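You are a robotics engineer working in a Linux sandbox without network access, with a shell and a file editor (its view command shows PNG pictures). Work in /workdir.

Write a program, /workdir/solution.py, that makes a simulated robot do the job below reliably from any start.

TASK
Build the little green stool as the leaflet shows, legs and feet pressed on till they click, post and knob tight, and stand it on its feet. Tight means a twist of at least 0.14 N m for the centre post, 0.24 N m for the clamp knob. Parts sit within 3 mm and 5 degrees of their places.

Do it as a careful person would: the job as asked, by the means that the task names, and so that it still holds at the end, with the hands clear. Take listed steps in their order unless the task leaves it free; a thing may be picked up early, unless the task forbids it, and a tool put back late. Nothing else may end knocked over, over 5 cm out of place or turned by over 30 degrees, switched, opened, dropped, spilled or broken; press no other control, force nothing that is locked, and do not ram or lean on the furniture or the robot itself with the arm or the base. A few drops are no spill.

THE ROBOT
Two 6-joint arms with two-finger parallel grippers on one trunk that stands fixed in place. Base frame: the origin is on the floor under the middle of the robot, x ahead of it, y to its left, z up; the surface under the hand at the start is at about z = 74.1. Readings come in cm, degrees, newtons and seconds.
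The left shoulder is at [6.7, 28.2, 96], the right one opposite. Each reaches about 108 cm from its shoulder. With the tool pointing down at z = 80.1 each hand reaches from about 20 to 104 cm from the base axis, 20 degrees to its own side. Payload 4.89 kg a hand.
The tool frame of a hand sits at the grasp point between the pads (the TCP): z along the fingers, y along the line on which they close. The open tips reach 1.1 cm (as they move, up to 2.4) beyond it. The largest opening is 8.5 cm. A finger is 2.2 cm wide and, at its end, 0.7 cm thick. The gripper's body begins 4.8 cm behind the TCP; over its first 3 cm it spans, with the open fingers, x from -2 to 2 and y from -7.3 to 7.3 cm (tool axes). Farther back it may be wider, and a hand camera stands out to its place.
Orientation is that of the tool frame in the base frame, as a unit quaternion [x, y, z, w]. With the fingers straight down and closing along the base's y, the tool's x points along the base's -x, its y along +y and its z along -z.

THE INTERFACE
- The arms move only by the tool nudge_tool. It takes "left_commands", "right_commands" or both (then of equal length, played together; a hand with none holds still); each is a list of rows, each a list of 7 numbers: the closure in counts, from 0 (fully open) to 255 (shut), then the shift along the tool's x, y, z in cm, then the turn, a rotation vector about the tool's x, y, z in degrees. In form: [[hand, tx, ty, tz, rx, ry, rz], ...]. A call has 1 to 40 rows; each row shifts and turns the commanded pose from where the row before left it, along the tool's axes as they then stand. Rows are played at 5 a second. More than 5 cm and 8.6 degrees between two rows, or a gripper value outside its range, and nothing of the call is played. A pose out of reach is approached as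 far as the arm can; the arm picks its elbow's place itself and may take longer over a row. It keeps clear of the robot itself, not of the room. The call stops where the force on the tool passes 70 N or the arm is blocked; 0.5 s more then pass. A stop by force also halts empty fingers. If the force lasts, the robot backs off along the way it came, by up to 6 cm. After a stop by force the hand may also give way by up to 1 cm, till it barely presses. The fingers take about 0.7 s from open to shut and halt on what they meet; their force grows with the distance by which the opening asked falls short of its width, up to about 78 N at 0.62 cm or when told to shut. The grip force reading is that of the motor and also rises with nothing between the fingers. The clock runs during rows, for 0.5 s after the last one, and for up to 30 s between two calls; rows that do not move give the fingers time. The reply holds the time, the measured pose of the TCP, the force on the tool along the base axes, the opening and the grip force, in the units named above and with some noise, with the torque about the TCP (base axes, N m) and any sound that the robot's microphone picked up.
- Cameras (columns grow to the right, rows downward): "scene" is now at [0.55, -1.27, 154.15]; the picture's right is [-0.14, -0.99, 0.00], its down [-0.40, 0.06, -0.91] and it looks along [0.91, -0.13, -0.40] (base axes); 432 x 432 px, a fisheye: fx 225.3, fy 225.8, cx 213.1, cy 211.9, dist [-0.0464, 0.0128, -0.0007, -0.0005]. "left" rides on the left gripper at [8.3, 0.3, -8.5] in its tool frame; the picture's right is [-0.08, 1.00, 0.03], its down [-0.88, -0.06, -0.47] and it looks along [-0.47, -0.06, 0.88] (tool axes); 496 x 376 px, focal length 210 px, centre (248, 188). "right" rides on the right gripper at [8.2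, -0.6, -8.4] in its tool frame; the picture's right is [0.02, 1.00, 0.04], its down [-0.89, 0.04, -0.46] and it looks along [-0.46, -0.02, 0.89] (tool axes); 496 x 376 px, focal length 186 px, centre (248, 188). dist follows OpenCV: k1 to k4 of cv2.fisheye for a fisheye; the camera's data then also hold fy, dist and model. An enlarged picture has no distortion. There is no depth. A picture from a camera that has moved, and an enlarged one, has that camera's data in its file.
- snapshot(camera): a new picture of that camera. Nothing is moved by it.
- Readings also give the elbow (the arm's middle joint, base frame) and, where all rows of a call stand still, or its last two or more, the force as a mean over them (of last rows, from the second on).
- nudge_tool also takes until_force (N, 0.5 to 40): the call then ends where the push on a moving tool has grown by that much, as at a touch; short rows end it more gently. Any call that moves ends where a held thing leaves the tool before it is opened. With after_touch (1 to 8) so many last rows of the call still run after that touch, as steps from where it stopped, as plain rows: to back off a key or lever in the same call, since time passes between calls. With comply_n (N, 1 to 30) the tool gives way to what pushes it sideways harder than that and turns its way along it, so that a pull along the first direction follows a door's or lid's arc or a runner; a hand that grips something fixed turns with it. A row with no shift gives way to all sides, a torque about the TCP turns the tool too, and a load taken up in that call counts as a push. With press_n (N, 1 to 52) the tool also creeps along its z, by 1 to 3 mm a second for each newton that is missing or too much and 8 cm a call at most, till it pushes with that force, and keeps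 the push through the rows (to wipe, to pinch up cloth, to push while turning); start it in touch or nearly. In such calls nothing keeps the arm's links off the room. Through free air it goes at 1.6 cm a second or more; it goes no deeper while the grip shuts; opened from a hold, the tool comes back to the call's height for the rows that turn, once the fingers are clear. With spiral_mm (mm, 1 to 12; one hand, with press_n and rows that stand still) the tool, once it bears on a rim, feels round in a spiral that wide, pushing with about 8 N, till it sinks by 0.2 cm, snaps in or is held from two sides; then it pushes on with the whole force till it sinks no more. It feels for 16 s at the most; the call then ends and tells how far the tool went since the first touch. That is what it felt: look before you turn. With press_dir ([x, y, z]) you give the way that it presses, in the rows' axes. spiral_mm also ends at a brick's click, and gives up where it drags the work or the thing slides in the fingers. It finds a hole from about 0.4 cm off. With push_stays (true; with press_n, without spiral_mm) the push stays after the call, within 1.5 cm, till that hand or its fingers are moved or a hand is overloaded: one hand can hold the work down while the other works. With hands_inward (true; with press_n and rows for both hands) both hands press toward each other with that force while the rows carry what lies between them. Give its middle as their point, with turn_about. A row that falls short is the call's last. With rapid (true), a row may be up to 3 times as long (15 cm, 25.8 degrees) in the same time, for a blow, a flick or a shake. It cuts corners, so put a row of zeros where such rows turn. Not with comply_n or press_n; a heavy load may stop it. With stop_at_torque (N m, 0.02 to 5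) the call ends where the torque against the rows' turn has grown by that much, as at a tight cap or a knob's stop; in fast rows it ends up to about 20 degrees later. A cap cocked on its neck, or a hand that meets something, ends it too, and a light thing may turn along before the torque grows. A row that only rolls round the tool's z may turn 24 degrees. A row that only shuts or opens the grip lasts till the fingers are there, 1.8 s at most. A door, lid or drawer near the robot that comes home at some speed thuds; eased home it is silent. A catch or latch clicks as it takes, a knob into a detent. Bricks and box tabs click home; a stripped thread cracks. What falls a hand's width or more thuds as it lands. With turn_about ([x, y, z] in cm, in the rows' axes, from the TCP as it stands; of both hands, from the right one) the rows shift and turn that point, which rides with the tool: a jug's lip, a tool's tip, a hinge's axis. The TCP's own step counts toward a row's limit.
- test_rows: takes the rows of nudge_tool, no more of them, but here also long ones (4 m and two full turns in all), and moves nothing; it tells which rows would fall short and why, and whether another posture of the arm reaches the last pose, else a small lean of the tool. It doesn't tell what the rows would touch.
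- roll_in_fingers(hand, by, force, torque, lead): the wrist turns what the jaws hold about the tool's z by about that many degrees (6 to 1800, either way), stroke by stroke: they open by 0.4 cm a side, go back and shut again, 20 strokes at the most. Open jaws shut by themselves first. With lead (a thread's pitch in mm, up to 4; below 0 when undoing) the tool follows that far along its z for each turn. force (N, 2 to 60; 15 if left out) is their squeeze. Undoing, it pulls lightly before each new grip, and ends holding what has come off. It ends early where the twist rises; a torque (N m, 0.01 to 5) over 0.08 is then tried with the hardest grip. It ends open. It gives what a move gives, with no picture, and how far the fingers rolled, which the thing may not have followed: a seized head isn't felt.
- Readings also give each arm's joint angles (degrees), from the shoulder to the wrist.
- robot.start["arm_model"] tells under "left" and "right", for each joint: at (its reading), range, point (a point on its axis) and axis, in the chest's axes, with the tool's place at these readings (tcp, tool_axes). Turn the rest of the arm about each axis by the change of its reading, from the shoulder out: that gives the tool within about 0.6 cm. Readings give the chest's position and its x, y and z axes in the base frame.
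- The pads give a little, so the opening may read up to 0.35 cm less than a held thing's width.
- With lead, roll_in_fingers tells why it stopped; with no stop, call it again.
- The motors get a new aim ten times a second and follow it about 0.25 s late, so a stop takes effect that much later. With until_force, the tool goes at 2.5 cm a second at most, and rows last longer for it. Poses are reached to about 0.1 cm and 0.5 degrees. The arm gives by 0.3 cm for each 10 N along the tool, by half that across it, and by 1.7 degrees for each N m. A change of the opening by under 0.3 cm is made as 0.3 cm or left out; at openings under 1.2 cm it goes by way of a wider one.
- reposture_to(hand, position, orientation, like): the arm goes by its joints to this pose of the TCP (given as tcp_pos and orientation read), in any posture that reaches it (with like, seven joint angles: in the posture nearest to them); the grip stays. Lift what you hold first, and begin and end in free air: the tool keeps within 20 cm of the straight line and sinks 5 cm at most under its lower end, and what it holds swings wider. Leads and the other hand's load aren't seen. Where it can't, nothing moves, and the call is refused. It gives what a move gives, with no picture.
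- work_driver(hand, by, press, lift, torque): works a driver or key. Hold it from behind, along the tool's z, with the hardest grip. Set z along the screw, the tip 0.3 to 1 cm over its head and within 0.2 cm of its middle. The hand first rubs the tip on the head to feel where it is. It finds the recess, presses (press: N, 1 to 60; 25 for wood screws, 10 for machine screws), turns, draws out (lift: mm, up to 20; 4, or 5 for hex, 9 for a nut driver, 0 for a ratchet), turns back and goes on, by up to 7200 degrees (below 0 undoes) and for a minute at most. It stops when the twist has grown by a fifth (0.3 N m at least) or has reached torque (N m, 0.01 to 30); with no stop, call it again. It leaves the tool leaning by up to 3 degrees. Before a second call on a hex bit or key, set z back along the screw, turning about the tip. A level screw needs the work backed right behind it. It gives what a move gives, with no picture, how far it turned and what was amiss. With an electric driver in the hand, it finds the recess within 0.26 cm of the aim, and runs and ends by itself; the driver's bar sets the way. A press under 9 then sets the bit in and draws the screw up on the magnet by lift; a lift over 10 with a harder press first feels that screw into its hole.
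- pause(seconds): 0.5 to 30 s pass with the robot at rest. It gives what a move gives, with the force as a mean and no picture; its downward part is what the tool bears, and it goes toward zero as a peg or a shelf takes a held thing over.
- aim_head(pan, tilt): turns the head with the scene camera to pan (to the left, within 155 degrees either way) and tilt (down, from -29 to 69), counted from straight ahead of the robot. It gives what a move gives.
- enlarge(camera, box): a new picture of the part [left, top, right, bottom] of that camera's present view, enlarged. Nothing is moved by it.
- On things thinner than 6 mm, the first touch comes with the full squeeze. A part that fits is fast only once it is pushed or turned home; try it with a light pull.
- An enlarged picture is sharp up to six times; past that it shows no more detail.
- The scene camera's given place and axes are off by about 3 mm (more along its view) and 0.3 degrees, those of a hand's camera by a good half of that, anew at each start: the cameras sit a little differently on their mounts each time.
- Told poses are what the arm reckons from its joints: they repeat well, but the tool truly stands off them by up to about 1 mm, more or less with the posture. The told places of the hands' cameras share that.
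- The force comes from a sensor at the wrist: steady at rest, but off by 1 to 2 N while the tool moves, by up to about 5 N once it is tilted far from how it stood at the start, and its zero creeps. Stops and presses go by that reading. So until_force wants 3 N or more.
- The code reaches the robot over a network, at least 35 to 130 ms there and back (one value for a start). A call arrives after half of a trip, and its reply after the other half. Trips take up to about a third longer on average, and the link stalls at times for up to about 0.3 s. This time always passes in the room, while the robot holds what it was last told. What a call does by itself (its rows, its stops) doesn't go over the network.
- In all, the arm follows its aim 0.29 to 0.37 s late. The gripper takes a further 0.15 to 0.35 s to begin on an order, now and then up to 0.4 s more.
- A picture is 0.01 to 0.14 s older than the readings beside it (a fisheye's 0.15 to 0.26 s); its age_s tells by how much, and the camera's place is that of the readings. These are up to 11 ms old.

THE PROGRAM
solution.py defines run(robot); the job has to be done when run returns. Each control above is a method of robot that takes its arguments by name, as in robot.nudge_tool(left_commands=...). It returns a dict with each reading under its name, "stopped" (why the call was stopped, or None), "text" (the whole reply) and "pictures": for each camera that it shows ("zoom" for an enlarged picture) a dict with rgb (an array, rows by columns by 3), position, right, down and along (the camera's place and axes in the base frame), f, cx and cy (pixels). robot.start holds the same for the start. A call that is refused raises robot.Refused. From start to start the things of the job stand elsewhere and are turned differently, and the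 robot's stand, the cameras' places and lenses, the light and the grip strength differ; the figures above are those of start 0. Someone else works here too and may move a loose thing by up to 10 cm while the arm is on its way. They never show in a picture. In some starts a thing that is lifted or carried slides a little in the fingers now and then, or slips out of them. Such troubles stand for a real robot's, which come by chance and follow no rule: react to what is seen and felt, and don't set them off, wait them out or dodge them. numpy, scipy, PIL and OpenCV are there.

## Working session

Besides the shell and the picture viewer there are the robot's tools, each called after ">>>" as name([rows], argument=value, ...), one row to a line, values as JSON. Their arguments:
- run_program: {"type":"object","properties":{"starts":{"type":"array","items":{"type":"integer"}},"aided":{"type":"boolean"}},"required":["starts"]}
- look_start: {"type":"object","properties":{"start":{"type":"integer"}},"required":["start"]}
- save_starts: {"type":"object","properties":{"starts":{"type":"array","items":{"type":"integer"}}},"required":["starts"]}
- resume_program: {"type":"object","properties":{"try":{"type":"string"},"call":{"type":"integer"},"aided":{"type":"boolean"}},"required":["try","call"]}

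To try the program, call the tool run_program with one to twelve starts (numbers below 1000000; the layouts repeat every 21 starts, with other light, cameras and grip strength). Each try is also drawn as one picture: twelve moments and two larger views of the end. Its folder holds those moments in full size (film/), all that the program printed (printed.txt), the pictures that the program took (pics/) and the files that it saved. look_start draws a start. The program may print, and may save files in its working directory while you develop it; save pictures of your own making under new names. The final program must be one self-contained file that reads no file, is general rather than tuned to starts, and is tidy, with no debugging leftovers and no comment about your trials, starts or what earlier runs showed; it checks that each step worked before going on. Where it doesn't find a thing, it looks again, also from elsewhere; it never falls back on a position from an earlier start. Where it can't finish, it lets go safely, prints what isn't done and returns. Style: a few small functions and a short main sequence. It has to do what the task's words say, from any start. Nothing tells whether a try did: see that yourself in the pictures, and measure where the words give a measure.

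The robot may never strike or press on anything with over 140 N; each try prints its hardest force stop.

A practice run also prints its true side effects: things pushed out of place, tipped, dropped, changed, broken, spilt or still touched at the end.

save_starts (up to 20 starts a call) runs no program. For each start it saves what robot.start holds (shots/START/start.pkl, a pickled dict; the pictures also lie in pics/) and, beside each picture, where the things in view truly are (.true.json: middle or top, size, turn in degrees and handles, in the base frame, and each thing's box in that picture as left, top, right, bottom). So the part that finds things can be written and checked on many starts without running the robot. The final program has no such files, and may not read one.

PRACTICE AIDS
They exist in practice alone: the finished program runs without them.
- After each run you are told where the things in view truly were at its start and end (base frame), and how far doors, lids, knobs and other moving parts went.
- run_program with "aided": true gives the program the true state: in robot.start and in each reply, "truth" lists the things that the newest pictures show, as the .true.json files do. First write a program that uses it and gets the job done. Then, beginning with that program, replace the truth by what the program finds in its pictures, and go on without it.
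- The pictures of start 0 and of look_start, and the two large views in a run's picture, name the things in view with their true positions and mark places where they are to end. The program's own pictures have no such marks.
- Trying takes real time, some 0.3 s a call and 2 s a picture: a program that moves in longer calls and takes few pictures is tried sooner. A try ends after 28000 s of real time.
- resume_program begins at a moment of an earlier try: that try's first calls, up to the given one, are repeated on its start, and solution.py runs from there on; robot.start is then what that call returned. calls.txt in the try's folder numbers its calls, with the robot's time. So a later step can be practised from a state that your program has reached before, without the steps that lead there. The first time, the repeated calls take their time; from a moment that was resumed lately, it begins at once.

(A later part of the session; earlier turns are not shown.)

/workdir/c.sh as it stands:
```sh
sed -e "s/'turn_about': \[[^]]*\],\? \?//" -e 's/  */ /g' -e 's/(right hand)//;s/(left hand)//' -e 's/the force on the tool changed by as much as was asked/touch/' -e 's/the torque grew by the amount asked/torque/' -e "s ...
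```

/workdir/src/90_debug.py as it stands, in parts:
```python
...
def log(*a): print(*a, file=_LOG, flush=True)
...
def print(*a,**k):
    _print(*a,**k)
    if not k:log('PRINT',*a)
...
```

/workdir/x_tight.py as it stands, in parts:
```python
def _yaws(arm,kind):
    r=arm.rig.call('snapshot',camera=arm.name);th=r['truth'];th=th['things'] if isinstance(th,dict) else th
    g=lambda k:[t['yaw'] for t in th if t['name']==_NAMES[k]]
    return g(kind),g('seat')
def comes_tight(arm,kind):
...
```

```bash
cd /workdir && cat src/60_planning.py
```

```text
# ---------------------------------------------------------------- planning

TIPS = 2.26
# For a grip from above: the heights of the fingertips and of the grip's middle on the part.
GRIP = dict(seat=(2.45, 3.2), brace=(0.2, 0.8), post=(4.2, 5.8), leg=(9.8, 12.0), knob=(0.3, 1.25), foot=(0.35, 1.3))
WIDTH = dict(seat=4.05, brace=3.9, post=2.55, leg=3.0, knob=3.35, foot=3.35)
SLACK = 1.8
SLANT = dict(seat=0, brace=25, post=10, leg=25, knob=10, foot=27)


def cheapest(options, surcharge, wanted):
    """Of options (cost, ...), the one whose cost and surcharge add up to the least."""
    best, least = None, np.inf
    for cost, *option in sorted(options, key=lambda option: option[0]):
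        if cost >= least:
            break
        cost += surcharge(*option)
        if cost < least:
            best, least = option, cost
    if best is None:
        raise Failed(f'there is no way to {wanted}')
    return best


class Obstacles(Hulls):
    """Things to keep clear of."""

    def __init__(self, parts):
        super().__init__(body for part in parts for body in part.solids())

    def cost(self, balls):
        margin = (self.clearance(balls[:, :3]) - balls[:, 3]).min()
        return 5 * max(1 - margin, 0) ** 2 if margin > -0.8 else np.inf

    def arm_cost(self, arm, poses, width):
        """What it costs an arm to pass through these poses: nothing where it has room."""
        if not all(arm.reaches(T, 0.3) for T in poses):
            return np.inf
        rolls = np.array([arm.posture(T)[0][3] for T in poses])
        if np.any(np.abs(np.diff(rolls)) > 120):
            return np.inf
        return np.abs(rolls).max() / 600 + self.cost(np.vstack([arm.balls(T, width) for T in poses]))


def ring_grasps(brace):
    """Ways to take the brace across one of its upper rings, however it is tilted."""
    found = []
    for socket, skew, way in itertools.product(SOCKETS, (0, 35, -35), (Y, -Y)):
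        ring, across = brace.point([*socket, 0.7]), brace.pose[:3, :3] @ turn(Z, heading(socket) + skew) @ way
        down = np.cross(across, np.cross(across, Z))
        if ring[2] > brace.middle[2] - 1.5:
            found.append((1 + abs(skew) / 30 + angle(down, -Z) / 20, pose(ring, frame(down, np.cross(across, down))),
                          np.clip(ring[2] - brace.middle[2], 0.5, 1.3)))
    return found


def straight_grasps(part):
    """Ways to take a part from straight above: cost, the grip's middle, how far the tips may go past it."""
    kind = part.kind
    if not part.upright and kind != 'brace':
        down = np.cross(part.axis, np.cross(part.axis, Z))
        shares = (0.3, 0.17, 0.4, 0.5, 0.7, 0.87) if kind in RODS else (0.5,)
        return [(3 * abs(share - 0.3) + 0.2 * (way > 0),
                 pose(part.point(share * LENGTH[kind] * Z), frame(down, way * part.axis)), WIDTH[kind] / 2 - 0.25)
                for share in shares for way in (-1, 1)]
    part, (tips, middle) = part if part.axis[2] > 0 else part.reversed(), GRIP[kind]
    spots = [(0, (0, 0), yaw) for yaw in range(0, 360, 180 if kind == 'brace' else 20) if part.upright]
    if kind == 'seat':
        spots = [(1, at[:2], yaw) for at in part.vacant('leg') for yaw in heading(at) + np.arange(-45, 315, 45)]
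    found = [(cost, pose(part.point([*spot, middle]), part.pose[:3, :3] @ turn(Z, yaw) @ DOWN), middle - tips)
             for cost, spot, yaw in spots]
    stack = [fitting for fitting in part.fittings() if fitting.kind in ('post', 'brace', 'knob')]
    found += straight_grasps(stack[-1]) if stack and stack[-1].kind != 'brace' else []
    return found + (ring_grasps(part) if kind == 'brace' else [])


def straddles(kind, lying):
    """Ways to set the open fingers about a part: cost, skew, shift to one side, opening."""
    ways = [(0, 0), (0, 0.55), (0, -0.55)]
    if lying and kind in RODS:
        ways += [(0, 1.2), (0, -1.2), (22, 0), (-22, 0), (42, 0), (-42, 0)]
    found = [(abs(skew) / 7 + 2.5 * aside ** 2, skew, aside, WIDTH[kind] + SLACK + abs(skew) / 14)
             for skew, aside in ways]
    if kind in CAPS:  # For tight spots: barely open, and also end to end.
        found += [(3 + abs(skew) / 20, skew, 0, (WIDTH if skew < 45 else LENGTH)[kind] + 0.7)
                  for skew in ((0, 20, -20, 75, 90, 105) if lying else (0,))]
    return found


def grasps(part):
    """Ways to close on a part, straight or slanted: cost, the tool's pose, the opening."""
    found, straight, lying = [], straight_grasps(part), part.kind != 'brace' and not part.upright
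    for pitch, lean, (toll, skew, aside, width) in itertools.product(
            (0, 9, -9, 20, -20, 32, -32, 44, -44), (0, 8, -8, 16, -16) if lying else (0,), straddles(part.kind, lying)):
        R = turn(Z, skew) @ turn(Y, pitch) @ turn(X, lean)
        dip = np.abs(R[2, :2]) @ (1.1, width / 2 + 0.7)
        found += [(cost + toll + abs(pitch) / 15 + abs(lean) / 8,
                   middle @ pose(axes=R) @ pose([0, aside, (depth - dip) / R[2, 2] - TIPS]), width)
                  for cost, middle, depth in straight if depth - dip > (0.35 if lying else 0.15)]
    return found


def gripped(part, T):
    """The part in the tool's frame, once the pads have brought it to their middle."""
    held = part.carried(inverse(T))
    if part.kind in ('seat', 'brace'):
        return held if held.axis[2] < 0 else held.reversed()
    if abs(held.axis[1]) > 0.8:
        return held.at(pose(held.middle * (1, 0, 1), frame(held.axis * Y, X)) @ pose(-Z * LENGTH[part.kind] / 2))
    along, axis = (1.5 * Z - held.pose[:3, 3]) @ held.axis, unit(held.axis * (1, 0, 1))
    return held.at(pose((held.pose[:3, 3] + along * held.axis) * (1, 0, 1) - along * axis, frame(axis, Y)))


def fitting_poses(held, place):
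    """Poses of the tool that bring what it holds to a place on the seat."""
    return [place @ pose(axes=turn(Z, yaw)) @ inverse(held.pose)
            for yaw in range(0, 360, 180 if held.kind == 'brace' else 15)]


def can_fit(arm, held, places):
    spare = 1 + 0.85 * angle(held.axis, -Z) * (held.kind in ('post', 'knob'))
    centred = held.kind != 'brace' or np.hypot(*held.middle[:2]) < 2
    return centred and angle(held.axis, -Z) < SLANT[held.kind] and any(
        arm.reaches(moved(T, 5 * Z), spare) for place in places for T in fitting_poses(held, place))


def second_grasps(held):
    """Poses, in this tool's frame, in which the other hand can take a post or leg over.

    It takes one held crosswise by its upper end, and one held by its lower end crosswise.
    """
    slant, width, options = angle(held.axis, -Z), WIDTH[held.kind], []
    if 57 < slant < 125 and held.kind in RODS:
        tips, middle = GRIP[held.kind]
        options = [backed(pose(held.point(middle * Z), frame(-held.axis, Y) @ turn(Y, pitch)), end - middle + TIPS)
                   for pitch in (0, 18, -18) for end in np.linspace(tips, LENGTH[held.kind], 6)[:3]]
    elif slant > 150 and held.kind in RODS:
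        options = [backed(pose(held.point(share * LENGTH[held.kind] * Z), frame(np.cross(held.axis, Y), held.axis)), 1.2)
                   for share in (0.5, 0.65)]
    own = hand_balls(np.eye(4), 2.0)

    def room(other):
        return (np.linalg.norm(own[:, None, :3] - other[:, :3], axis=2) - own[:, 3:] - other[:, 3]).min()

    return [T for T in options if room(hand_balls(T, width + SLACK)) > 0.25]


def choose_grasp(arms, parts, things, places):
    """One of the parts, and an arm, a pose and an opening to take it with, so that it is soon ready to be fitted."""
    obstacles = {part: Obstacles([thing for thing in things if thing is not part] + part.fittings()) for part in parts}

    def surcharge(part, arm, T, width):
        cost = obstacles[part].arm_cost(arm, [moved(T, 0.9 * Z), backed(T, 4), backed(T, 7.5)], width)
        if cost == np.inf or not places:
            return cost
        closing = [hand_balls(moved(T, 0.9 * Z), opening) for opening in np.arange(min(WIDTH[part.kind], width - 0.7), width, 0.5)]
        cost = max(cost, obstacles[part].cost(np.vstack(closing)))
        held = gripped(part, T)
        if can_fit(arm, held, places):
            return cost
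        swung = held.carried(moved(T, Z)).point(np.outer((0, 0.5, 1), Z) * LENGTH[part.kind])
        cost += min(obstacles[part].cost(np.insert(swung, 3, 0.5, axis=1)), 25)
        seconds = second_grasps(held)
        if any(can_fit(arm.other, gripped(held, second), places) for second in seconds):
            return cost + 0.7 + 3 / len(seconds)
        return cost + 6 + angle(held.axis, -Z) / 6 * (part.kind not in RODS)

    present = {arm: arm.pose for arm in arms}
    options = [(cost + np.hypot(*(T[:2, 3] - arm.base[:2])) / 50 + min(np.abs(T - present[arm])[:3, :3].max(), 0.3),
                part, arm, T, width) for part in parts for cost, T, width in grasps(part) for arm in arms]
    return cheapest(options, surcharge, f'take a {parts[0].kind}')


class Landing(Obstacles):
    """The bare part of the table, as a place to set things down on."""

    SPOTS = GRID[::3, ::3]

    def __init__(self, parts):
        super().__init__(parts)
        table = next(part for part in parts if part.kind == 'table')
        top = np.pad(footprint(table.bodies())[1:-1, 1:-1], 1)
        bare = top * (1 - footprint([body for part in parts if part is not table for body in part.solids()]))
        self.free, self.inland = (CELL * ndimage.distance_transform_edt(area)[::3, ::3] for area in (bare, top))
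        self.height = table.middle[2]

    def distance(self, point):
        return np.linalg.norm(self.SPOTS - point[:2], axis=2)

    def put(self, part, spot):
        rise = self.height - np.vstack(part.solids())[:, 2].min()
        return part.carried(pose([*(spot - part.centre[:2]), rise]))

    def places(self, part, toll):
        """Good spots for the part as it is turned, each with its cost; toll is a map of further costs."""
        shape = footprint(part.solids(), part.centre[:2] - 18, (109, 109))
        room = cv2.erode(self.free, np.uint8(shape[::3, ::3]))
        cost = toll + 6 * ramp(room, 6, 0) ** 2 + 0.1 * np.maximum(22 - self.inland, 0) + 1e3 * (room < 1.2)
        chosen = (cost == ndimage.minimum_filter(cost, 3)) | ~(np.indices(cost.shape) % 4).any(0)
        return [(cost[i, j], self.SPOTS[i, j]) for i, j in np.argwhere((cost < 1e3) & chosen)]


def choose_spot(arm, held, start, others):
    """The pose of the tool that sets its load down, as near to upright as can be and in good reach."""
    landing, options, (left, right) = Landing(others), [], arm.rig.arms
    lying = 52 < angle(held.axis, -Z) < 142 and held.kind != 'brace'
    up = unit(held.axis * held.axis[2] - Z) if lying else -held.axis * np.sign(held.axis[2])
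    width = WIDTH[held.kind] + SLACK

    def hindrance(T, back=5):
        sprawl = ramp(abs(arm.posture(T)[1][0, 1]), 58, 90)  # The room beside the table is not known.
        return 10 * sprawl + landing.arm_cost(arm, [moved(T, Z), moved(T, 5 * Z), backed(T, back)], width)

    def surcharge(T):
        if not lying or held.kind not in CAPS:
            return hindrance(T)
        cap = held.carried(T)  # It is to be taken up again from the side of its closed end.
        return hindrance(T) + min(hindrance(backed(pose(cap.middle, frame(-1.15 * cap.axis - Z, x)), 1.3), 11)
                                  for x in (Z, -Z))

    for askew, yaw in itertools.product((0, 0.5, 1.2) if up[2] > -0.9 else (0,), range(0, 360, 10)):
        axes = turn(Z, yaw) @ frame(up - askew * Z, X).T
        part = landing.put(held.carried(pose(axes=axes)), (0, 0))
        shoulders = [(0.4, arm.base)] if held.kind != 'seat' else [(0.25, left.base)] + [
            (0.4, right.base - socket) for socket in SOCKETS @ part.pose[:3, :2].T]
        toll = sum(weight * np.maximum(landing.distance(shoulder) - 84, 0) for weight, shoulder in shoulders)
        toll += landing.distance(held.carried(start).centre) / 50 + angle(axes[:, 0], start[:3, 0]) / 150
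        options += [(cost + 12 * askew, moved(part.pose @ inverse(held.pose), [*spot, 0]))
                    for cost, spot in landing.places(part, toll)]
    return cheapest(options, surcharge, f'set the {held.kind} down')[0]


def choose_meeting(giver, second, seat, others):
    """The giver's pose for a hand-over beside the seat, with both hands leaning inward alike."""
    landing, leaflet = Landing(others), Obstacles([part for part in others if part.kind == 'leaflet'])
    own = frame(Z + second[:3, 2], Z - second[:3, 2])
    middle = pose(axes=frame(-Z, -giver.side * Y) @ own.T) @ pose(-second[:3, 3] / 2)
    away = landing.distance(seat.middle)
    cost = (3 * ramp(away, 23, 12) + 3 * ramp(landing.inland, 22, 6) + 0.5 * ramp(landing.free, 5, 0)
            + (away + landing.distance(giver.pose[:3, 3]) + np.abs(landing.SPOTS[..., 1])) / 80)
    options = [(cost[i, j], moved(middle, [*landing.SPOTS[i, j], landing.height])) for i, j in np.argwhere(cost < 5)]

    def surcharge(T):
        return sum(leaflet.arm_cost(arm, [moved(grasp, 9 * Z), backed(moved(grasp, 26 * Z), 9)], 5)
                   for arm, grasp in ((giver, T), (giver.other, giver.other.unwound(T @ second))))

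    return cheapest(options[::5], surcharge, 'bring the hands together')[0]


def rolling(stool, side):
    """The stool in six stages as it rolls onto its feet, about the two that are not on this side."""
    pivot, axis = stool.point(15.45 * Z - side * (10.05, 7.55, 0)), np.cross(Z, stool.axis)
    return [stool.carried(pose(pivot, turn(axis, a)) @ pose(-pivot)) for a in np.linspace(0, angle(stool.axis, -Z), 6)]


def guiding(rolled, grip):
    """The tool's poses along a roll. From the fourth stage on the stool tips by itself, and the hand turns no more."""
    poses = [stage.pose @ grip for stage in rolled]
    return poses[:4] + [pose(T[:3, 3], poses[3][:3, :3]) for T in poses[4:]]


def stool_grips(stool, side):
    """Poses on the stool in which a hand takes it from this side: by a leg while it is upside down, else by the rim."""
    if stool.upright:
        return [backed(pose(np.array([*socket, 5.9]) * stool.scale, frame(-side - 0.577 * Z, Z)), 1.1)
                for socket in SOCKETS if socket @ side[:2] > 0]
    return [pose((side * (11.4, 8.9, 0) + 1.1 * Z) * stool.scale, turn(Z, slant) @ frame(-side, way * np.cross(side, Z)))
            for slant in (0, 25, -25) for way in (1, -1)]


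def choose_quarter_turn(arms, stool, others):
    """How to lay the stool on its side, or to get it from there onto its feet.

    Returns an arm, its grip, and the stages through which it carries the stool and then rolls it.
    """
    landing, options, up, shares = Landing(others), [], stool.pose[2, :3], np.linspace(0, 1, 13)
    sides, tilt = ((Y, -Y), 0.096) if stool.upright else ([np.round(up)], 0.47)

    def course(turning, rolled, shift, lift):
        return ([stage.carried(pose(share * shift + lift * Z)) for share, stage in zip(shares, turning)],
                [stage.carried(pose(shift)) for stage in rolled])

    def surcharge(arm, grip, *plan):
        carried, rolled = course(*plan)
        poses = [stage.pose @ grip for stage in [stool, *carried]] + guiding(rolled, grip)
        cost = landing.arm_cost(arm, [backed(poses[-1], 5), *poses[::-1], backed(poses[0], 5)], 5)
        return cost if cost == np.inf else cost + landing.cost(
            np.insert(np.vstack([body[::5] for stage in carried for body in stage.solids()]), 3, 0.8, axis=1))

    for side, yaw in itertools.product(sides, range(-150, 151, 30)):
        axis, size = np.cross(side - tilt * Z, up), angle(side - tilt * Z, up)
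        axes = [turn(Z, share * yaw) @ stool.pose[:3, :3] @ turn(axis, share * size) for share in shares]
        turning = [landing.put(stool.at(pose(axes=R)), stool.centre[:2]) for R in axes]
        rolled = turning[-1:] if stool.upright else rolling(turning[-1], side)
        holds = list(itertools.product(arms, stool_grips(stool, side), (2, 5)))
        remote = np.minimum(*(landing.distance(arm.base + 7 * rolled[-1].axis) for arm in arms))
        toll = landing.distance(stool.centre) / 15 + 3 * ramp(remote, 80, 95) * stool.upright
        options += [(cost + abs(yaw) / 100 + lift / 2 + angle(grip[:3, 2], -side) / 50, arm, grip, turning, rolled,
                     np.append(spot - rolled[-1].centre[:2], 0), lift)
                    for cost, spot in landing.places(rolled[-1], toll) if cost < 10 for arm, grip, lift in holds]
    arm, grip, *plan = cheapest(options, surcharge, 'turn the stool over')
    return arm, grip, *course(*plan)
```

```bash
cd /workdir && grep -B7 'PRINT Mishap' runs/042_start69/log.txt | sh c.sh 140 | grep -v '^--' | grep -v ' L2 \| L3 ' | head -n 56; echo ---62;  grep -B7 'PRINT Mishap: the right hand missed' runs/042_start62/log.txt | sh c.sh 140 | grep -v '^--'| grep -v ' R2 \| R3 '
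```

```text
SEEN seat [ 83.55 -10.62 76.48] ax[0. 0. 1.] q0.87 ERR[-0.05 -0.02 -0.02] tilt0/0 yaw-0.2 q2 0.93 
GRASP right seat [ 75.24 -17.11 79.38] [ 0. 0. -1.] w5.8 held [-7.46 7.46 4.76]
 #44 t80 R2 [75.24, -17.13, 86.84] F[-0.7, -0.1, -0.6] Mz0.0 op5.84/0 q7=16
 #45 t81 R3 [75.25, -17.15, 83.1] F[-0.4, -0.5, -0.3] Mz0.01 op5.84/0 q7=16
 #46 t84 {until_force: 5} R10 [75.29, -17.11, 79.37] F[-0.3, 0.2, -0.6] Mz0.01 op5.84/0 q7=16
 #47 t86 R1 [75.29, -17.1, 79.39] F[-0.7, -0.7, -0.1] Mz0.1 op4.08/31 q7=16
 #48 FAILED [48.05, 32.97, 120.13] 8.52 0.0 [75.26, -17.15, 83.35] 3.0 1.4
PRINT Mishap: the seat slipped out of the right hand.
SEEN leg [105.19 16.78 76.17] ax[ 0.81 0.58 -0. ] q0.92 ERR[-0.21 -0.12 -0.03] tilt90/90 q2 0.90 
GRASP left leg [100.59 14.08 77.91] [ 0.36 -0.06 -0.93] w6.4 held [ 2.37 -0. 1.15]
 #223 t410 L15 [97.91, 14.52, 84.87] F[0.0, -0.9, 0.1] Mz0.05 op6.48/0 q7=21
 #225 t414 {until_force: 5} L10 [100.62, 14.11, 78.05] F[-0.6, -0.4, 2.6] Mz0.04 op6.48/0 q7=21
 #226 t416 L1 [100.59, 14.11, 77.95] F[-0.1, -1.2, 0.3] Mz0.07 op3.88/31 q7=21
PRINT Mishap: the left hand missed the leg.
SEEN leg [104.91 11.03 76.3 ] ax[ 0.7 0.71 -0. ] q0.98 ERR[ 0.01 -0.07 0.1 ] tilt90/90 q2 0.98 
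GRASP left leg [100.74 7.55 77.55] [ 0.53 0.03 -0.85] w7.8 held [2.11 0. 0.16]
 #276 t507 L21 [96.79, 7.32, 83.9] F[0.5, -1.2, -0.4] Mz0.11 op7.8/0 q7=16
 #278 t511 {until_force: 5} L10 [100.77, 7.53, 77.63] F[0.0, -1.0, -0.4] Mz0.08 op7.8/0 q7=16
 #279 t513 L1 [100.77, 7.6, 77.81] F[-3.2, 1.6, 2.8] Mz0.31 op4.92/30 q7=16
PRINT Mishap: the left hand missed the leg.
SEEN leg [105.52 11.04 76.1 ] ax[0.74 0.67 0.01] q0.86 ERR[-0.08 -0.06 -0.1 ] tilt90/90 q2 0.84 
GRASP left leg [100.92 7.4 77.19] [ 0.66 0.25 -0.71] w6.4 held [ 1.78 -0. -0.14]
 #293 t543 L14 [96.07, 5.6, 82.57] F[0.7, -1.0, -0.2] Mz0.14 op6.4/0 q7=32
 #295 t547 {until_force: 5} L10 [100.94, 7.35, 77.21] F[1.0, -1.1, -0.8] Mz0.16 op6.4/0 q7=30
 #296 t549 L1 [100.91, 7.38, 77.24] F[-0.4, -0.1, -0.6] Mz0.26 op4.12/31 q7=30
PRINT Mishap: the left hand missed the leg.
SEEN leg [105.37 11.01 76.15] ax[ 0.75 0.66 -0. ] q0.91 ERR[-0.23 -0.09 -0.05] tilt90/90 q2 0.91 
GRASP left leg [100.72 7.45 77.3 ] [ 0.65 0.23 -0.72] w6.4 held [ 1.78 -0. -0.14]
 #312 t580 {until_force: 5} L10 [100.8, 7.47, 77.39] F[1.0, -1.3, -0.6] Mz0.17 op6.48/0 q7=29
 #313 t582 L1 [100.79, 7.45, 77.37] F[1.1, -1.2, -0.7] Mz0.17 op4.08/31 q7=29
PRINT Mishap: the left hand missed the leg.
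SEEN leg [105.47 11.09 76.12] ax[0.76 0.65 0. ] q0.91 ERR[-0.23 -0.11 -0.08] tilt90/90 q2 0.91 
GRASP left leg [100.78 7.58 77.26] [ 0.66 0.22 -0.72] w6.4 held [ 1.78 -0. -0.14]
 #329 t614 {until_force: 5} L10 [100.77, 7.6, 77.28] F[0.5, -1.3, -0.5] Mz0.16 op6.52/0 q7=28
 #330 t616 L1 [100.73, 7.62, 77.3] F[-0.2, -0.7, -0.5] Mz0.23 op4.0/29 q7=28
PRINT Mishap: the left hand missed the leg.
SEEN leg [105.59 11.21 76.1 ] ax[0.77 0.64 0. ] q0.91 ERR[-0.21 -0.09 -0.1 ] tilt90/90 q2 0.91 
GRASP left leg [100.82 7.81 77.23] [ 0.66 0.21 -0.72] w6.4 held [ 1.78 -0. -0.14]
 #346 t648 {until_force: 5} L10 [100.89, 7.85, 77.22] F[0.8, -0.6, -0.7] Mz0.1 op6.52/0 q7=27
 #347 t650 L1 [100.84, 7.84, 77.26] F[0.4, 1.5, -0.6] Mz0.31 op4.08/30 q7=27
PRINT Mishap: the left hand missed the leg.
SEEN leg [105.6 11.26 76.13] ax[ 0.78 0.62 -0. ] q0.92 ERR[-0.2 -0.04 -0.07] tilt90/90 q2 0.91 
GRASP left leg [102.26 9.13 77.27] [ 0.67 0.2 -0.72] w6.4 held [-3.15 0. -1.46]
 #361 t680 L20 [97.26, 7.66, 82.67] F[1.2, -0.6, -0.7] Mz0.12 op6.52/0 q7=-153
 #363 t684 {until_force: 5} L10 [102.21, 9.1, 77.33] F[0.7, -0.5, -0.5] Mz0.08 op6.52/0 q7=-156
 #364 t686 L1 [102.22, 9.25, 77.49] F[-0.4, 3.3, 0.6] Mz0.32 op3.8/29 q7=-155
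PRINT Mishap: the left hand missed the leg.
SEEN leg [105.97 11.41 76.31] ax[0.85 0.53 0. ] q0.98 ERR[0.07 0.01 0.11] tilt90/90 q2 0.99 
GRASP left leg [103.65 10.45 77.45] [ 0.68 0.12 -0.72] w6.4 held [-4.2 0. -2.47]
 #380 t718 {until_force: 5} L10 [103.69, 10.37, 77.43] F[0.6, -0.7, -1.5] Mz0.08 op6.52/0 q7=-162
 #381 t720 L1 [103.61, 10.49, 77.62] F[-0.1, 1.8, 1.8] Mz0.24 op3.64/30 q7=-162
PRINT Mishap: the left hand missed the leg.
SEEN leg [105.33 11.53 76.17] ax[ 0.92 0.4 -0. ] q0.93 ERR[-0.27 -0.07 -0.03] tilt90/90 q2 0.94 
GRASP left leg [99.71 10.4 77.43] [ 0.49 0.21 -0.85] w4.8 held [2.11 0. 0.16]
 #397 t754 {until_force: 5} L10 [99.72, 10.44, 77.46] F[0.8, -0.5, -0.9] Mz0.09 op4.84/0 q7=35
 #398 t755 L1 [99.72, 10.44, 77.46] F[1.1, -0.7, -0.7] Mz0.12 op3.56/30 q7=35
---62
LOAD leg [85.76 12.81 97.21] ax[-0.01 -0.85 0.52] q0.21 ERR[-0.34 0.31 3.91] tilt58/89 held [-4.09 -0.01 1.33] [ 1. -0. 0.01]
 #307 t548 {until_force: 8} R11 [86.09, 10.62, 99.94] F[1.5, -1.6, -0.3] Mz0.11 op4.85/0 q7=21
 #308 t550 R1 [86.09, 10.63, 99.94] F[1.6, -1.6, -0.2] Mz0.12 op0.0/26 q7=21
PRINT Mishap: the right hand missed the leg.
LOAD leg [85.48 16.11 97.26] ax[-0.02 -0.66 0.75] q0.19 ERR[-0.42 1.61 4.26] tilt41/94 held [-4.09 -0.01 1.33] [ 1. -0. 0.01]
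 #326 t581 {until_force: 8} R11 [85.87, 12.51, 100.04] F[1.2, -1.7, 0.1] Mz0.09 op4.8/0 q7=23
 #327 t582 R1 [85.87, 12.5, 100.05] F[1.4, -1.6, 0.0] Mz0.1 op0.0/24 q7=23
PRINT Mishap: the right hand missed the leg.
```

```bash
cd /workdir && grep -B40 -A30 'PRINT Mishap: the leg did not' runs/042_start64/log.txt | sh c.sh 190 | grep -v '^ foot\|^ brace\|^ knob\| R2 ' | cut -c1-175; echo ---68;  grep -B20 -A3 'PRINT Mishap: the seat has' runs/042_start68/log.txt | sh c.sh 140 | grep -v '^ #'; grep -h STRAY runs/0[2-4]*/log.txt | grep -v None | sh c.sh 110 | awk '{print $2, $0}' | sed 's/.*STRAY //' | sed -E 's/\[[^]]*\] ax\[[^]]*\]//' | sort | uniq | tr '\n' ';' | cut -c1-2500
```

```text
SEAT seat [72.02 -9.97 75.95] ax[0. 0. 1.] q0.81 ERR[-0.08 0.13 -0.05] tilt0/0 yaw-0.4
HOME [ 65.98 -18.42 86.57]
 #196 t364 {until_force: 5} R17 [66.07, -18.4, 89.62] F[0.4, 0.1, 0.6] Mz0.01 op2.36/53 q7=116 stopped in row 6 : touch
 #197 t382 {press_n: 12, spiral_mm: 6} R8 [66.36, -17.87, 89.52] F[-0.8, 2.3, 7.6] Mz-0.07 op2.36/54 q7=117 the right tool went since the first touch: [0.29, 0.5, -0.1]
 #198 t383 R4 [66.35, -17.96, 89.6] F[0.3, 0.3, -0.6] Mz0.02 op2.36/54 q7=117
== line_up real 672
LOAD leg [ 65.91 -18.58 86.46] ax[0.01 0.02 1. ] q0.93 ERR[ 0.01 0.32 -0.24] tilt1/5 held [ 0.25 -0.04 12.05] [-0.02 0. -1. ]
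SEAT seat [ 71.97 -10.01 75.94] ax[0. 0. 1.] q0.82 ERR[-0.03 0.09 -0.06] tilt0/0 yaw-0.6
HOME [ 65.9 -18.46 86.62]
 #207 t390 {until_force: 5} R17 [65.95, -18.42, 89.62] F[0.3, 0.2, 0.5] Mz0.01 op2.36/53 q7=115 stopped in row 6 : touch
 #208 t408 {press_n: 12, spiral_mm: 6} R8 [65.88, -17.77, 89.56] F[-0.1, -1.8, 5.7] Mz0.03 op2.36/54 q7=116 the right tool went since the first touch: [-0.09, 0.65, -0.07]
 #209 t409 R4 [65.89, -17.79, 89.57] F[0.4, -1.0, 0.5] Mz0.02 op2.36/54 q7=116
== line_up real 717
LOAD leg [ 65.77 -18.77 86.35] ax[0.03 0.08 1. ] q0.92 ERR[ 0.07 0.13 -0.35] tilt5/9 held [-0.7 -0.04 12.17] [ 0.06 0. -1. ]
SEAT seat [ 72.03 -10.27 75.93] ax[0. 0. 1.] q0.83 ERR[-0.07 0.13 -0.07] tilt0/0 yaw0.0
HOME [ 66.01 -18.81 86.74]
 #218 t417 {until_force: 5} R17 [66.02, -18.86, 89.58] F[0.1, -0.6, 1.0] Mz0.03 op2.36/54 q7=113 stopped in row 7 : touch
 #219 t434 {press_n: 12, spiral_mm: 6} R8 [66.24, -18.34, 89.42] F[-1.5, -0.1, 7.1] Mz-0.03 op2.36/54 q7=114 the right tool went since the first touch: [0.23, 0.52, -0.16]
 #220 t436 R4 [66.24, -18.34, 89.42] F[0.1, -0.3, -0.1] Mz0.0 op2.36/54 q7=114
PRINT Mishap: the leg did not go on.
== free_hands real 765
 #222 t442 R19 [69.91, -40.88, 112.01] F[0.9, 1.0, -0.4] Mz-0.07 op2.36/54 q7=-92
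 #225 t445 L11 [70.05, 27.15, 111.94] F[-0.7, 0.4, 0.2] Mz0.0 op8.52/0 q7=-79
SURVEY table 74.15 scale 1.001 
 seat [ 72.12 -10.39 75.93] ax[0. 0. 1.] q0.72 ERR[ 0.02 0.11 -0.07] tilt0/0 yaw1.2 
 leg [94.52 44.16 75.78] ax[-0.84 0.54 0.02] q0.73 ERR[ 0.12 -0.04 0.08] tilt89/90 
 leg [98.84 30.64 75.82] ax[-0.24 -0.97 0.02] q0.69 ERR[-0.16 -0.06 0.12] tilt89/90 
== mount leg real 786
LOAD leg [ 70.04 -41.93 107.32] ax[-0.01 0.27 0.96] q0.67 ERR[ 0.14 0.37 -0.38] tilt16/15 held [-2.01 -0.17 11.82] [ 0.15 0.01 -0.99]
== line_up real 793
 #230 t451 L11 [47.93, 33.05, 120.0] F[-0.4, -0.4, -0.2] Mz0.0 op8.52/0 q7=-7
 #231 t456 R21 [66.35, -18.71, 91.16] F[0.0, -0.6, -0.4] Mz0.02 op2.36/54 q7=110
LOAD leg [ 66.43 -18.31 86.32] ax[-0. -0.03 1. ] q0.60 ERR[ 0.03 0.29 -0.28] tilt2/2 held [-1.06 -0.1 12.02] [ 0.11 0.01 -0.99]
SEAT seat [ 72.07 -10.38 75.93] ax[0. 0. 1.] q0.79 ERR[-0.03 0.12 -0.07] tilt0/0 yaw0.5
---68
LOAD post [72.99 -0.93 81.55] ax[0. 0.03 1. ] q0.74 ERR[-0.01 -0.19 0.08] tilt2/3 held [ 0.13 -0.07 6.11] [ 0.04 0. -1. ]
SEAT seat [73.1 -0.94 75.53] ax[ 0. -0. 1.] q0.71 ERR[-0. -0.04 0.03] tilt0/0 yaw0.4
HOME [72.7 -0.95 81.7 ]
PRINT Mishap: the seat has shifted.
== free_hands real 378
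brace  q0.47 ERR[ 0.16 0.02 -0.02] tilt43/42 yaw0.5;brace  q0.81 ERR[0.01 0. 0.46] tilt180/0 yaw-0.4;foot  q0.20 ERR[-11.65 2.39 0.18] tilt162/0;foot  q0.21 ERR[-11.41 2.54 0.73] tilt8/0;foot  q0.21 ERR[-11.71 2.5 0.14] tilt161/0;foot  q0.21 ERR[-12.31 1.51 -1.08] tilt178/0;foot  q0.25 ERR[-12.64 1.65 -0.35] tilt3/0;foot  q0.26 ERR[-12.75 1.72 -0.25] tilt3/0;foot  q0.26 ERR[-13.06 1.89 0.02] tilt10/0;foot  q0.41 ERR[-0.37 -0.01 1.01] tilt13/90;foot  q0.69 ERR[-0.06 -0.02 0.03] tilt87/88;foot  q0.69 ERR[-0.12 -0.06 -0.16] tilt92/88;foot  q0.71 ERR[-0.01 -0.02 -0.1 ] tilt85/88;foot  q0.72 ERR[-0.05 -0.04 -0.22] tilt87/88;foot  q0.73 ERR[-0. -0.04 -0.17] tilt85/88;foot  q0.73 ERR[-0.01 -0.02 -0.19] tilt86/88;foot  q0.73 ERR[-0.01 0.04 -0.16] tilt85/88;foot  q0.73 ERR[-0.02 -0.03 -0.22] tilt86/88;foot  q0.73 ERR[-0.02 -0.04 -0.28] tilt89/88;foot  q0.73 ERR[-0.02 -0.05 -0.22] tilt88/88;foot  q0.73 ERR[-0.03 -0.03 -0.2 ] tilt90/90;foot  q0.74 ERR[ 0. -0.01 -0.18] tilt85/88;foot  q0.74 ERR[-0.02 -0.04 -0.23] tilt88/88;foot  q0.74 ERR[-0.18 -0.07 -0.05] tilt98/88;foot  q0.75 ERR[ 0.01 -0.03 -0.2 ] tilt86/88;foot  q0.75 ERR[-0.02 -0.05 -0.19] tilt88/88;foot  q0.75 ERR[-0.04 -0.02 -0.16] tilt90/90;foot  q0.75 ERR[-0.15 -0.05 -0.09] tilt97/88;foot  q0.76 ERR[ 0. -0.02 -0.17] tilt87/88;foot  q0.77 ERR[-0.05 -0.01 -0.21] tilt85/88;foot  q0.77 ERR[-0.07 0.02 -0.25] tilt88/88;foot  q0.77 ERR[-0.07 0.02 -0.27] tilt88/88;foot  q0.77 ERR[-0.12 -0.07 -0.17] tilt96/88;foot  q0.86 ERR[-0.08 -0.06 -0.14] tilt1/0;foot  q0.92 ERR[-0.02 -0.01 0.03] tilt25/25;foot  q0.93 ERR[-0.09 0.01 -0.13] tilt2/0;knob  q0.88 ERR[-0.01 -0. 0.15] tilt5/180;leg  q0.38 ERR[ 1.3 -8.58 -6.06] tilt89/0;leg  q0.38 ERR[ 1.62 -8.61 -5.97] tilt89/0;leg  q0.39 ERR[ 0.95 -8.58 -6.06] tilt89/0;leg  q0.39 ERR[ 2.53 -8.52 -6.04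] tilt89/0;leg  q0.39 ERR[ 2.7 -8.18 -6.1 ] tilt89/0;post  q0.74 ERR[ 0.1 -0.02 -0.09] tilt103/103;post  q0.75 ERR[ 0.05 0.05 -0.16] tilt80/80;
```

```bash
cd /workdir && python - <<'E'
import glob,re,numpy as np
seen={}
for f in sorted(glob.glob('runs/*/log.txt')):
    s=int(re.search(r'start(\d+)',f).group(1))
    t=open(f).read()
    if not t.lstrip().startswith('#1 '): continue
    blocks=t.split('SURVEY table ')
    if len(blocks)<3: continue
    b=blocks[2].split('==')[0]
    table=float(b.split()[0]); out=[]
    for l in b.split('\n'):
        m=re.match(r'\s*(leg|post) \[([^]]*)\] ax\[([^]]*)\].*ERR\[([^]]*)\] tilt(\d+)/(\d+)',l)
        if m:
            p=np.array(m[2].split(),float)-np.array(m[4].split(),float)
            h=p[2]-table; tilt=int(m[6])
            if m[1]=='leg' and 60<tilt<120: out.append(f'L{h:.1f}'+('*' if h>1.9 else '')+(f'(r{np.hypot(p[0]-6.7,abs(p[1])-28.2):.0f})' if p[0]>100 else ''))
            elif m[1]=='leg': out.append('U' if tilt<60 else 'D')
            else: out.append(f'p{tilt}/{h:.1f}')
    seen[s]=out
print('; '.join(f"{s}:{' '.join(o)}" for s,o in sorted(seen.items()) if any('*' in x or 'r' in x for x in o)), len(seen))
E
cat src/20_arms.py
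```

```text
1:L2.2* L2.2* L1.4 L1.4 p90/1.9; 5:L2.2* L1.5 L1.5 L1.5(r96) p90/2.0; 15:L2.3* L1.6 L1.6 U p90/1.3; 16:L1.5(r95) L2.3* L1.5(r94) L2.3* p90/2.0; 18:L2.3* L1.5(r99) L1.5(r96) L1.5 p90/1.3; 19:L1.6(r99) L2.4* U U p90/2.1; 27:L1.6 L2.3* L1.6(r100) L1.6(r100) p90/2.1; 30:L2.3* L2.3* L1.6 U p90/2.1; 39:L1.6(r99) L2.4* L1.6 L1.6(r96) p90/1.4; 45:L2.2* L1.4 L1.4(r101) U p90/1.2; 47:L2.3* L1.6 L1.6 L1.6 p90/2.1; 49:L1.5 L1.4 L1.9* U p90/2.0; 50:L1.5 L1.5(r96) L1.5 U p90/2.1; 51:L2.2* L2.2* U L1.5 p90/2.0; 52:L1.4 L1.4(r98) L1.4 U p90/2.0; 53:L2.3* L1.5(r95) L1.5 L1.5(r99) p90/2.1; 54:L2.2* L2.2* L1.5(r97) U p90/1.2; 55:L1.4 L1.4 L2.1* U p90/2.0; 56:L1.5(r95) L1.5 L1.8 U p90/2.0; 58:L2.3* L1.5(r95) L1.5(r94) L2.3* p90/2.0; 59:L2.3* L1.5(r95) L2.1* L1.5(r99) p90/2.1; 60:L1.6(r99) L2.4* L1.6(r96) L1.6 p90/1.3; 61:L2.4* L1.6(r99) U U p90/2.1; 64:L2.3* L1.5 L1.5 L2.3* p90/1.5; 65:L1.5 L1.5 L2.3* L2.1* p90/1.3; 66:L2.3* L1.5 L1.5(r101) U p99/1.8; 68:L2.2* L1.5 L1.5 L1.5 p90/2.1; 69:L1.5 L1.5(r99) L1.5(r100) L2.3* p90/2.0 39

# ---------------------------------------------------------------- the arms

OPEN = 8.5
STIFFNESS = 19.0
ARM_REACH = 80.5
ROLL_LIMIT = 168.0


class Arm:
    """One arm. The right one is reckoned as the mirror image of the left."""

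    def __init__(self, rig, name, side):
        self.rig, self.name, self.side = rig, name, side
        self.mirror = np.diag([1.0, side, 1.0, 1.0])
        self.base = np.array([6.0, 42.0 * side, 96.0])
        self.rest = pose([48, 33 * side, 120], DOWN)
        self.width, self.held, self.zero = OPEN, None, np.zeros(2)

    @property
    def other(self):
        return self.rig.right if self is self.rig.left else self.rig.left

    def reading(self, what):
        return np.array(self.rig.state[f'{self.name}_{what}'])

    @property
    def pose(self):
        return pose(self.reading('tcp_pos'), Rotation.from_quat(self.reading('orientation')).as_matrix())

    def posture(self, T):
        """The swivel and wrist angles for a pose, and the places of the three wrist joints."""
        T = self.mirror @ moved(T, -self.base) @ self.mirror
        last = T[:3, 3] - 24.2 * T[:3, 2]
        swivel = heading(last) + np.degrees(np.arcsin(13.4 / max(np.hypot(*last[:2]), 13.5)))
        plane = turn(Z, swivel)
        R = plane.T @ T[:3, :3] @ DOWN
        pitch = np.arctan2(R[0, 2], R[2, 2])
        wrist = np.degrees([pitch, -np.arcsin(np.clip(R[1, 2], -1, 1)), np.arctan2(R[1, 0], R[1, 1])])
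        middle = last - plane @ [10 * np.cos(pitch), 0, -10 * np.sin(pitch)]
        joints = np.array([middle + 13.4 * plane[:, 1], middle, last])
        return np.array([swivel, *wrist]), joints * [1, self.side, 1] + self.base

    def reaches(self, T, spare=0.0):
        (_, pitch, lean, roll), joints = self.posture(T)
        stretch = np.linalg.norm(joints[0] - self.base)
        return (25 < stretch < ARM_REACH - spare and abs(roll) < ROLL_LIMIT - 2 * spare
                and abs(lean) < 70 and abs(pitch) < 80)

    def balls(self, T, width):
        """Balls that fill the hand, the wrist and the end of the forearm."""
        joints = self.posture(T)[1]
        forearm = joints[0] + np.outer((8, 16, 24), unit(self.base - joints[0]))
        centres = np.vstack([joints, joints[:2].mean(0), forearm])
        return np.vstack([hand_balls(T, width), np.insert(centres, 3, 7, axis=1)])

    def oriented(self, angles):
        swivel, pitch, lean, roll = angles
        R = turn(Z, swivel) @ turn(Y, pitch) @ turn(X, lean) @ turn(Z, roll) @ DOWN
        return self.mirror[:3, :3] @ R @ self.mirror[:3, :3]

    def rolls(self, T, roll):
        """Poses from this one on, in which only the wrist rolls, up to this angle."""
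        *others, first = self.posture(T)[0]
        return [pose(T[:3, 3], self.oriented([*others, a]))
                for a in np.linspace(first, roll, int(abs(roll - first) / 22) + 2)]

    def unwound(self, T):
        """The pose, or the same with the fingers swapped, whichever needs less roll of the wrist."""
        return min((T, T @ pose(axes=turn(Z, 180))), key=lambda T: abs(self.posture(T)[0][3]))

    def drawn_in(self, T):
        """The pose, moved toward the shoulder until the arm is long enough."""
        for _ in range(80):
            out = self.posture(T)[1][0] - self.base
            if np.linalg.norm(out) < ARM_REACH:
                break
            T = moved(T, -0.5 * unit(out * [1, 1, 0]))
        return T

    def way(self, goal, height=0.0):
        """Poses that lead to the goal by way of this height, without winding up the wrist."""
        start, end = (self.drawn_in(moved(T, max(height - T[2, 3], 0) * Z)) for T in (self.pose, goal))
        first, last = self.posture(start)[0], self.posture(end)[0]
        shift = end[:3, 3] - start[:3, 3]
        count = int(max(np.linalg.norm(shift) / 4.4, angle(start[:3, 2], end[:3, 2]) / 5.5)) + 1
        roll = last[3] - first[3] + last[0] - first[0]
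        early = np.array([0, 0, 0, roll - np.clip(roll, -5 * count, 5 * count)])
        return self.rolls(start, first[3] + early[3]) + [
            self.drawn_in(pose(start[:3, 3] + f * shift, self.oriented((1 - f) * (first + early) + f * last)))
            for f in np.linspace(0, 1, count + 1)[1:]] + [goal]

    def row(self, shift=(0, 0, 0), spin=(0, 0, 0)):
        return [float(v) for v in (np.clip(255 * (1 - self.width / OPEN), 0, 255), *shift, *spin)]

    def rows(self, poses, step=4.6, start=None):
        rows, A = [], self.pose if start is None else start
        for B in poses:
            shift = B[:3, 3] - A[:3, 3]
            spin = Rotation.from_matrix(A[:3, :3].T @ B[:3, :3]).as_rotvec(degrees=True)
            length, size = np.linalg.norm(shift), np.linalg.norm(spin)
            if length < 1e-4 and np.abs(spin[:2]).max() < 1e-3 and size < 23:
                rows += [self.row(spin=spin * Z)] * int(size > 0.01)
            else:
                count = int(max(length / step, size / 8.2)) + 1
                rows += [self.row(shift / count @ A[:3, :3] @ turn(spin, size * i / count), spin / count)
                         for i in range(count)]
            A = B
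        return rows or [self.row()]

    def play(self, rows, **options):
        return self.rig.play({self: rows}, **options)

    def check(self, goal):
        if apart(self.pose, goal) > 1.2 or np.abs(self.pose - goal)[:3, :3].max() > 0.08:
            raise Failed(f'the {self.name} hand did not get to its place')

    def move(self, *poses, step=2.0):
        self.play(self.rows(poses, step) + [self.row()])
        self.check(poses[-1])

    def travel_rows(self, goal, height=0.0):
        way = self.way(goal, height)
        return self.rows(way[:-1]) + self.rows([goal], 2.0, way[-2]) + [self.row()]

    def feel(self, goal, force=5.0, step=0.3):
        """Goes toward the goal, and tells whether a touch stopped it."""
        return self.play(self.rows([goal], step), until_force=force)

    def grip(self, width=0.0):
        self.width = width
        self.play([self.row()])
        return self.reading('opening')

    @property
    def strain(self):
        """The upward force on the tool, and the twist about the vertical."""
        return np.array([self.reading('contact_force')[2], self.reading('moment')[2]]) - self.zero

    def tare(self):
        self.play([self.row()] * 2)
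        self.zero = self.zero + self.strain

    def press(self, force, rows=None, **options):
        """Presses downward, through these rows or standing still."""
        return self.play(rows or [self.row()] * 8, press_n=force, press_dir=(-self.pose[2, :3]).tolist(), **options)

    def rise(self, height):
        self.play([self.row(height * self.pose[2, :3])] + [self.row()] * 3)

    def ease(self):
        self.rise(max(self.strain[0] - 1, 0) / STIFFNESS)

    @property
    def empty(self):
        return self.reading('opening') < 1 or self.reading('gripper_force') < 3

    def release(self):
        self.held = None
        self.grip(min(self.reading('opening') + 1.8, OPEN))


class Rig:
    """The robot, with its newest readings and a count of the clicks that it heard."""

    def __init__(self, robot):
        self.robot, self.state, self.clicks = robot, dict(robot.start), 0
        self.left, self.right = self.arms = Arm(self, 'left', 1), Arm(self, 'right', -1)

    def call(self, name, **arguments):
        try:
            reply = getattr(self.robot, name)(**arguments)
        except self.robot.Refused as refusal:
            raise Failed(f'{name} was refused: {refusal}') from refusal
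        self.state.update(reply)
        self.clicks += sum(line.startswith('heard') and ('snap' in line or 'click' in line)
                           for line in reply['text'].splitlines())
        for arm in self.arms:
            if arm.held and arm.empty:
                kind, arm.held = arm.held.kind, None
                raise Failed(f'the {kind} slipped out of the {arm.name} hand')
        return reply

    def play(self, rows, **options):
        """Plays rows for one arm or both, and tells whether something stopped them."""
        count = max(map(len, rows.values()))
        rows = {f'{arm.name}_commands': own + [arm.row()] * (count - len(own)) for arm, own in rows.items()}
        return any(self.call('nudge_tool', **{key: own[i:i + 40] for key, own in rows.items()}, **options)['stopped']
                   for i in range(0, count, 40))

    def travel(self, goals, height=0.0):
        self.play({arm: arm.travel_rows(goal, height) for arm, goal in goals.items()})
        for arm, goal in goals.items():
            arm.check(goal)
```

```bash
cd /workdir && cat r.sh; cat src/90_debug.py | head -60; cat > solution.py <<'E'
import numpy as np
def show(robot, tag):
    r = robot.snapshot(camera='scene')
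    print(tag, r['t'], [(t['name'], t.get('middle')) for t in r['truth'] if 'leg' in t['name'] or 'insert' in t['name'] or 'post' in t['name']] if isinstance(r['truth'], list) else str(r['truth'])[:1500])
def run(robot):
    show(robot, 'begin')
    r = robot.pause(seconds=20); print([l for l in r['text'].splitlines() if 'heard' in l])
    show(robot, 'paused')
    for w in (3.2, 2.9, 2.6, 2.3, 0):
        r = robot.nudge_tool(left_commands=[[255*(1-w/8.5),0,0,0,0,0,0]]); 
        r = robot.pause(seconds=2); print(w, r['left_opening'], r['left_gripper_force'], r['left_contact_force'], [l for l in r['text'].splitlines() if 'heard' in l])
        show(robot, 'w')
    r = robot.nudge_tool(left_commands=[[255,0,0,-0.2,0,0,0]]*10)
    r = robot.pause(seconds=3)
    show(robot, 'lifted')
E
```

```text
# usage: sh r.sh runs/NNN_startS call [extra.py]
cd /workdir; sh b.sh; echo "_RESUME='$(base64 -w0 $1/state$(printf %04d $2).pkl)'" >> solution.py; [ -n "$3" ] && cat $3 >> solution.py; true

import time as _time
_LOG = open('log.txt', 'w')
np.set_printoptions(precision=2, suppress=True, linewidth=220)
def log(*a): print(*a, file=_LOG, flush=True)
_call = Rig.call
_T0 = _time.time()
def _logged(s, name, **k):
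    s.n = getattr(s, 'n', 0) + 1
    try:r = _call(s, name, **k)
    except Failed:
        log('  #%d'%s.n,'FAILED',*[s.state[h+x] for h in('left','right') for x in('_tcp_pos','_opening','_gripper_force')]);raise
    extra = [l for l in r['text'].split('\n') if l and not l.startswith(('t:', 'left_', 'right_', 'left joints', 'right joints', 'chest', 'head pan'))]
    if name in ('snapshot', 'enlarge'):
        log('  #%d' % s.n, name, k['camera'])
    else:
        hs = [h for h in ('left', 'right') if h + '_commands' in k or k.get('hand') == h]
        log('  #%d' % s.n, 't%.0f' % r.get('t', 0), {a: b for a, b in k.items() if 'commands' not in a and a != 'press_dir'} or '',
            *[f"{h[0].upper()}{len(k.get(h+'_commands',[]))} {r[h+'_tcp_pos']} F{r[h+'_contact_force']} Mz{r[h+'_moment'][2]} op{r[h+'_opening']}/{r[h+'_gripper_force']:.0f} q7={r[h+'_joint angles'][6]:.0f}" for h in hs],
            *[e[:160].split('; the commanded')[0] for e in extra])
    return r
Rig.call = _logged
_NAMES={'leg':'stool leg','post':'centre post','knob':'clamp knob','foot':'rubber foot','brace':'cross brace','seat':'stool seat'}
_TH={}
_l2=Rig.call
def _keep(s,name,**k):
    r=_l2(s,name,**k)
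    if name in('snapshot','enlarge'):
        th=r.get('truth') or [];th=th['things'] if isinstance(th,dict) else th
        _TH.setdefault('l',[]).extend(th)
    else:_TH['l']=[]
    return r
Rig.call=_keep
def _err(p):
    m=p.middle+p.axis*1.15*p.scale*(p.kind=='post');ts=[t for t in _TH.get('l',[]) if t['name']==_NAMES.get(p.kind)]
    s=f'{p.kind} {p.middle} ax{p.axis} q{p.quality:.2f}'
    if ts:
        t=min(ts,key=lambda t:np.linalg.norm(m-t['centre']));s+=f" ERR{m-t['centre']} tilt{angle(p.axis,Z):.0f}/{t['tilt']}"
        if p.kind in('seat','brace'):s+=f" yaw{(heading(p.pose[:3,0])-t['yaw']+90)%180-90:.1f}"
    return s
def _wrap(owner,name,after=None):
    f=owner[name] if isinstance(owner,dict) else getattr(owner,name)
    def w(*a,**k):
        if not after:log('==',name,*[x for x in a if isinstance(x,str)],'real %.0f'%(_time.time()-_T0))
        r=f(*a,**k)
        if after:after(r,*a)
        return r
    if isinstance(owner,dict):owner[name]=w
    else:setattr(owner,name,w)
_G=globals();_LF=[None]
for _n in 'mount pick set_down hand_over line_up quarter_turn free_hands tighten push_top'.split():_wrap(_G,_n)
def _draw(r,p,views,*a):_LF[0]=(r,views)
_wrap(_G,'fit',_draw)
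def _save(b,tag,parts,views):
    ims=[]
    for v in views:
        im=np.clip(v.rgb[:,:,::-1]*1.2,0,255).astype('u1').copy()
        cv2.drawContours(im,cv2.findContours((v.clear<.5).astype('u1'),cv2.RETR_LIST,1)[0],-1,(255,255,0),1)
        for p in parts:
            for u in v.project(v.outline(p.bodies(),v.clear)[0]):cv2.circle(im,tuple(np.int32(u*8+4)),6,(255,0,255),-1,shift=3)
```

>>> resume_program(try="042_start61", call=60, aided=true)

```text
start 61: the program crashed; ended at 115 s after 1 calls; force stops 0; side effects: none; picture: runs/043_start61/film.png
truly, at the start (base frame, cm): stool seat middle [87.8, -5.2, 75.9], turned -109.0 degrees; cross brace middle [87.0, -34.5, 75.8], turned -20.0 degrees; centre post middle [75.4, 23.0, 76.1], turned -52.0 degrees; stool leg middle [85.9, 30.3, 82.2], turned 153.0 degrees; stool leg middle [84.0, 35.8, 76.4], turned -177.0 degrees; stool leg middle [105.8, 25.3, 75.6], turned -106.0 degrees; stool leg middle [102.7, 32.6, 81.4], turned -146.0 degrees; clamp knob middle [89.1, 14.6, 75.7], turned 178.0 degrees; rubber foot middle [73.3, -24.8, 75.9], turned 84.0 degrees; rubber foot middle [67.1, -41.1, 75.9], turned 74.0 degrees; rubber foot middle [72.0, -30.0, 75.9], turned 117.0 degrees; rubber foot middle [70.2, -34.9, 75.9], turned 66.0 degrees; stool brace insert middle [80.5, -36.2, 74.7], turned -104.0 degrees; stool leg insert middle [85.5, 25.3, 75.6], turned -89.0 degrees
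truly, at the end (base frame, cm): stool seat middle [78.1, -4.0, 75.9], turned -90.0 degrees; cross brace middle [87.0, -34.5, 75.8], turned -20.0 degrees; centre post middle [75.4, 23.0, 76.1], turned -52.0 degrees; stool leg middle [85.9, 30.3, 82.2], turned 153.0 degrees; stool leg middle [84.0, 35.8, 76.4], turned -177.0 degrees; stool leg middle [105.8, 25.3, 75.6], turned -106.0 degrees; stool leg middle [102.7, 32.6, 81.4], turned -146.0 degrees; clamp knob middle [89.1, 14.6, 75.7], turned 178.0 degrees; rubber foot middle [73.3, -24.8, 75.9], turned 84.0 degrees; rubber foot middle [67.1, -41.1, 75.9], turned 74.0 degrees; rubber foot middle [72.0, -30.0, 75.9], turned 117.0 degrees; rubber foot middle [70.2, -34.9, 75.9], turned 66.0 degrees; stool leg insert middle [85.5, 25.3, 75.6], turned -89.0 degrees
Traceback (most recent call last):
  File "solution.py", line 6, in run
    show(robot, 'begin')
    ~~~~^^^^^^^^^^^^^^^^
  File "solution.py", line 4, in show
    print(tag, r['t'], [(t['name'], t.get('middle')) for t in r['truth'] if 'leg' in t['name'] or 'insert' in t['name'] or 'post' in t['name']] if isinstance(r['truth'], list) else str(r['truth'])[:1500])
               ~^^^^^
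KeyError: 't'
```

```bash
cd /workdir && python - <<'E'
s=open('solution.py').read()
a=s.index("    print(tag");b=s.index("def run")
s=s[:a]+"    th=r['truth'];th=th['things'] if isinstance(th,dict) else th\n    print(tag,[(t['name'][-6:],t['centre']) for t in th if ('leg' in t['name'] or 'post' in t['name']) and t['centre'][0]<95 and t['centre'][2]<80])\n"+s[b:]
open('solution.py','w').write(s)
E
```

```text
(no output)
```

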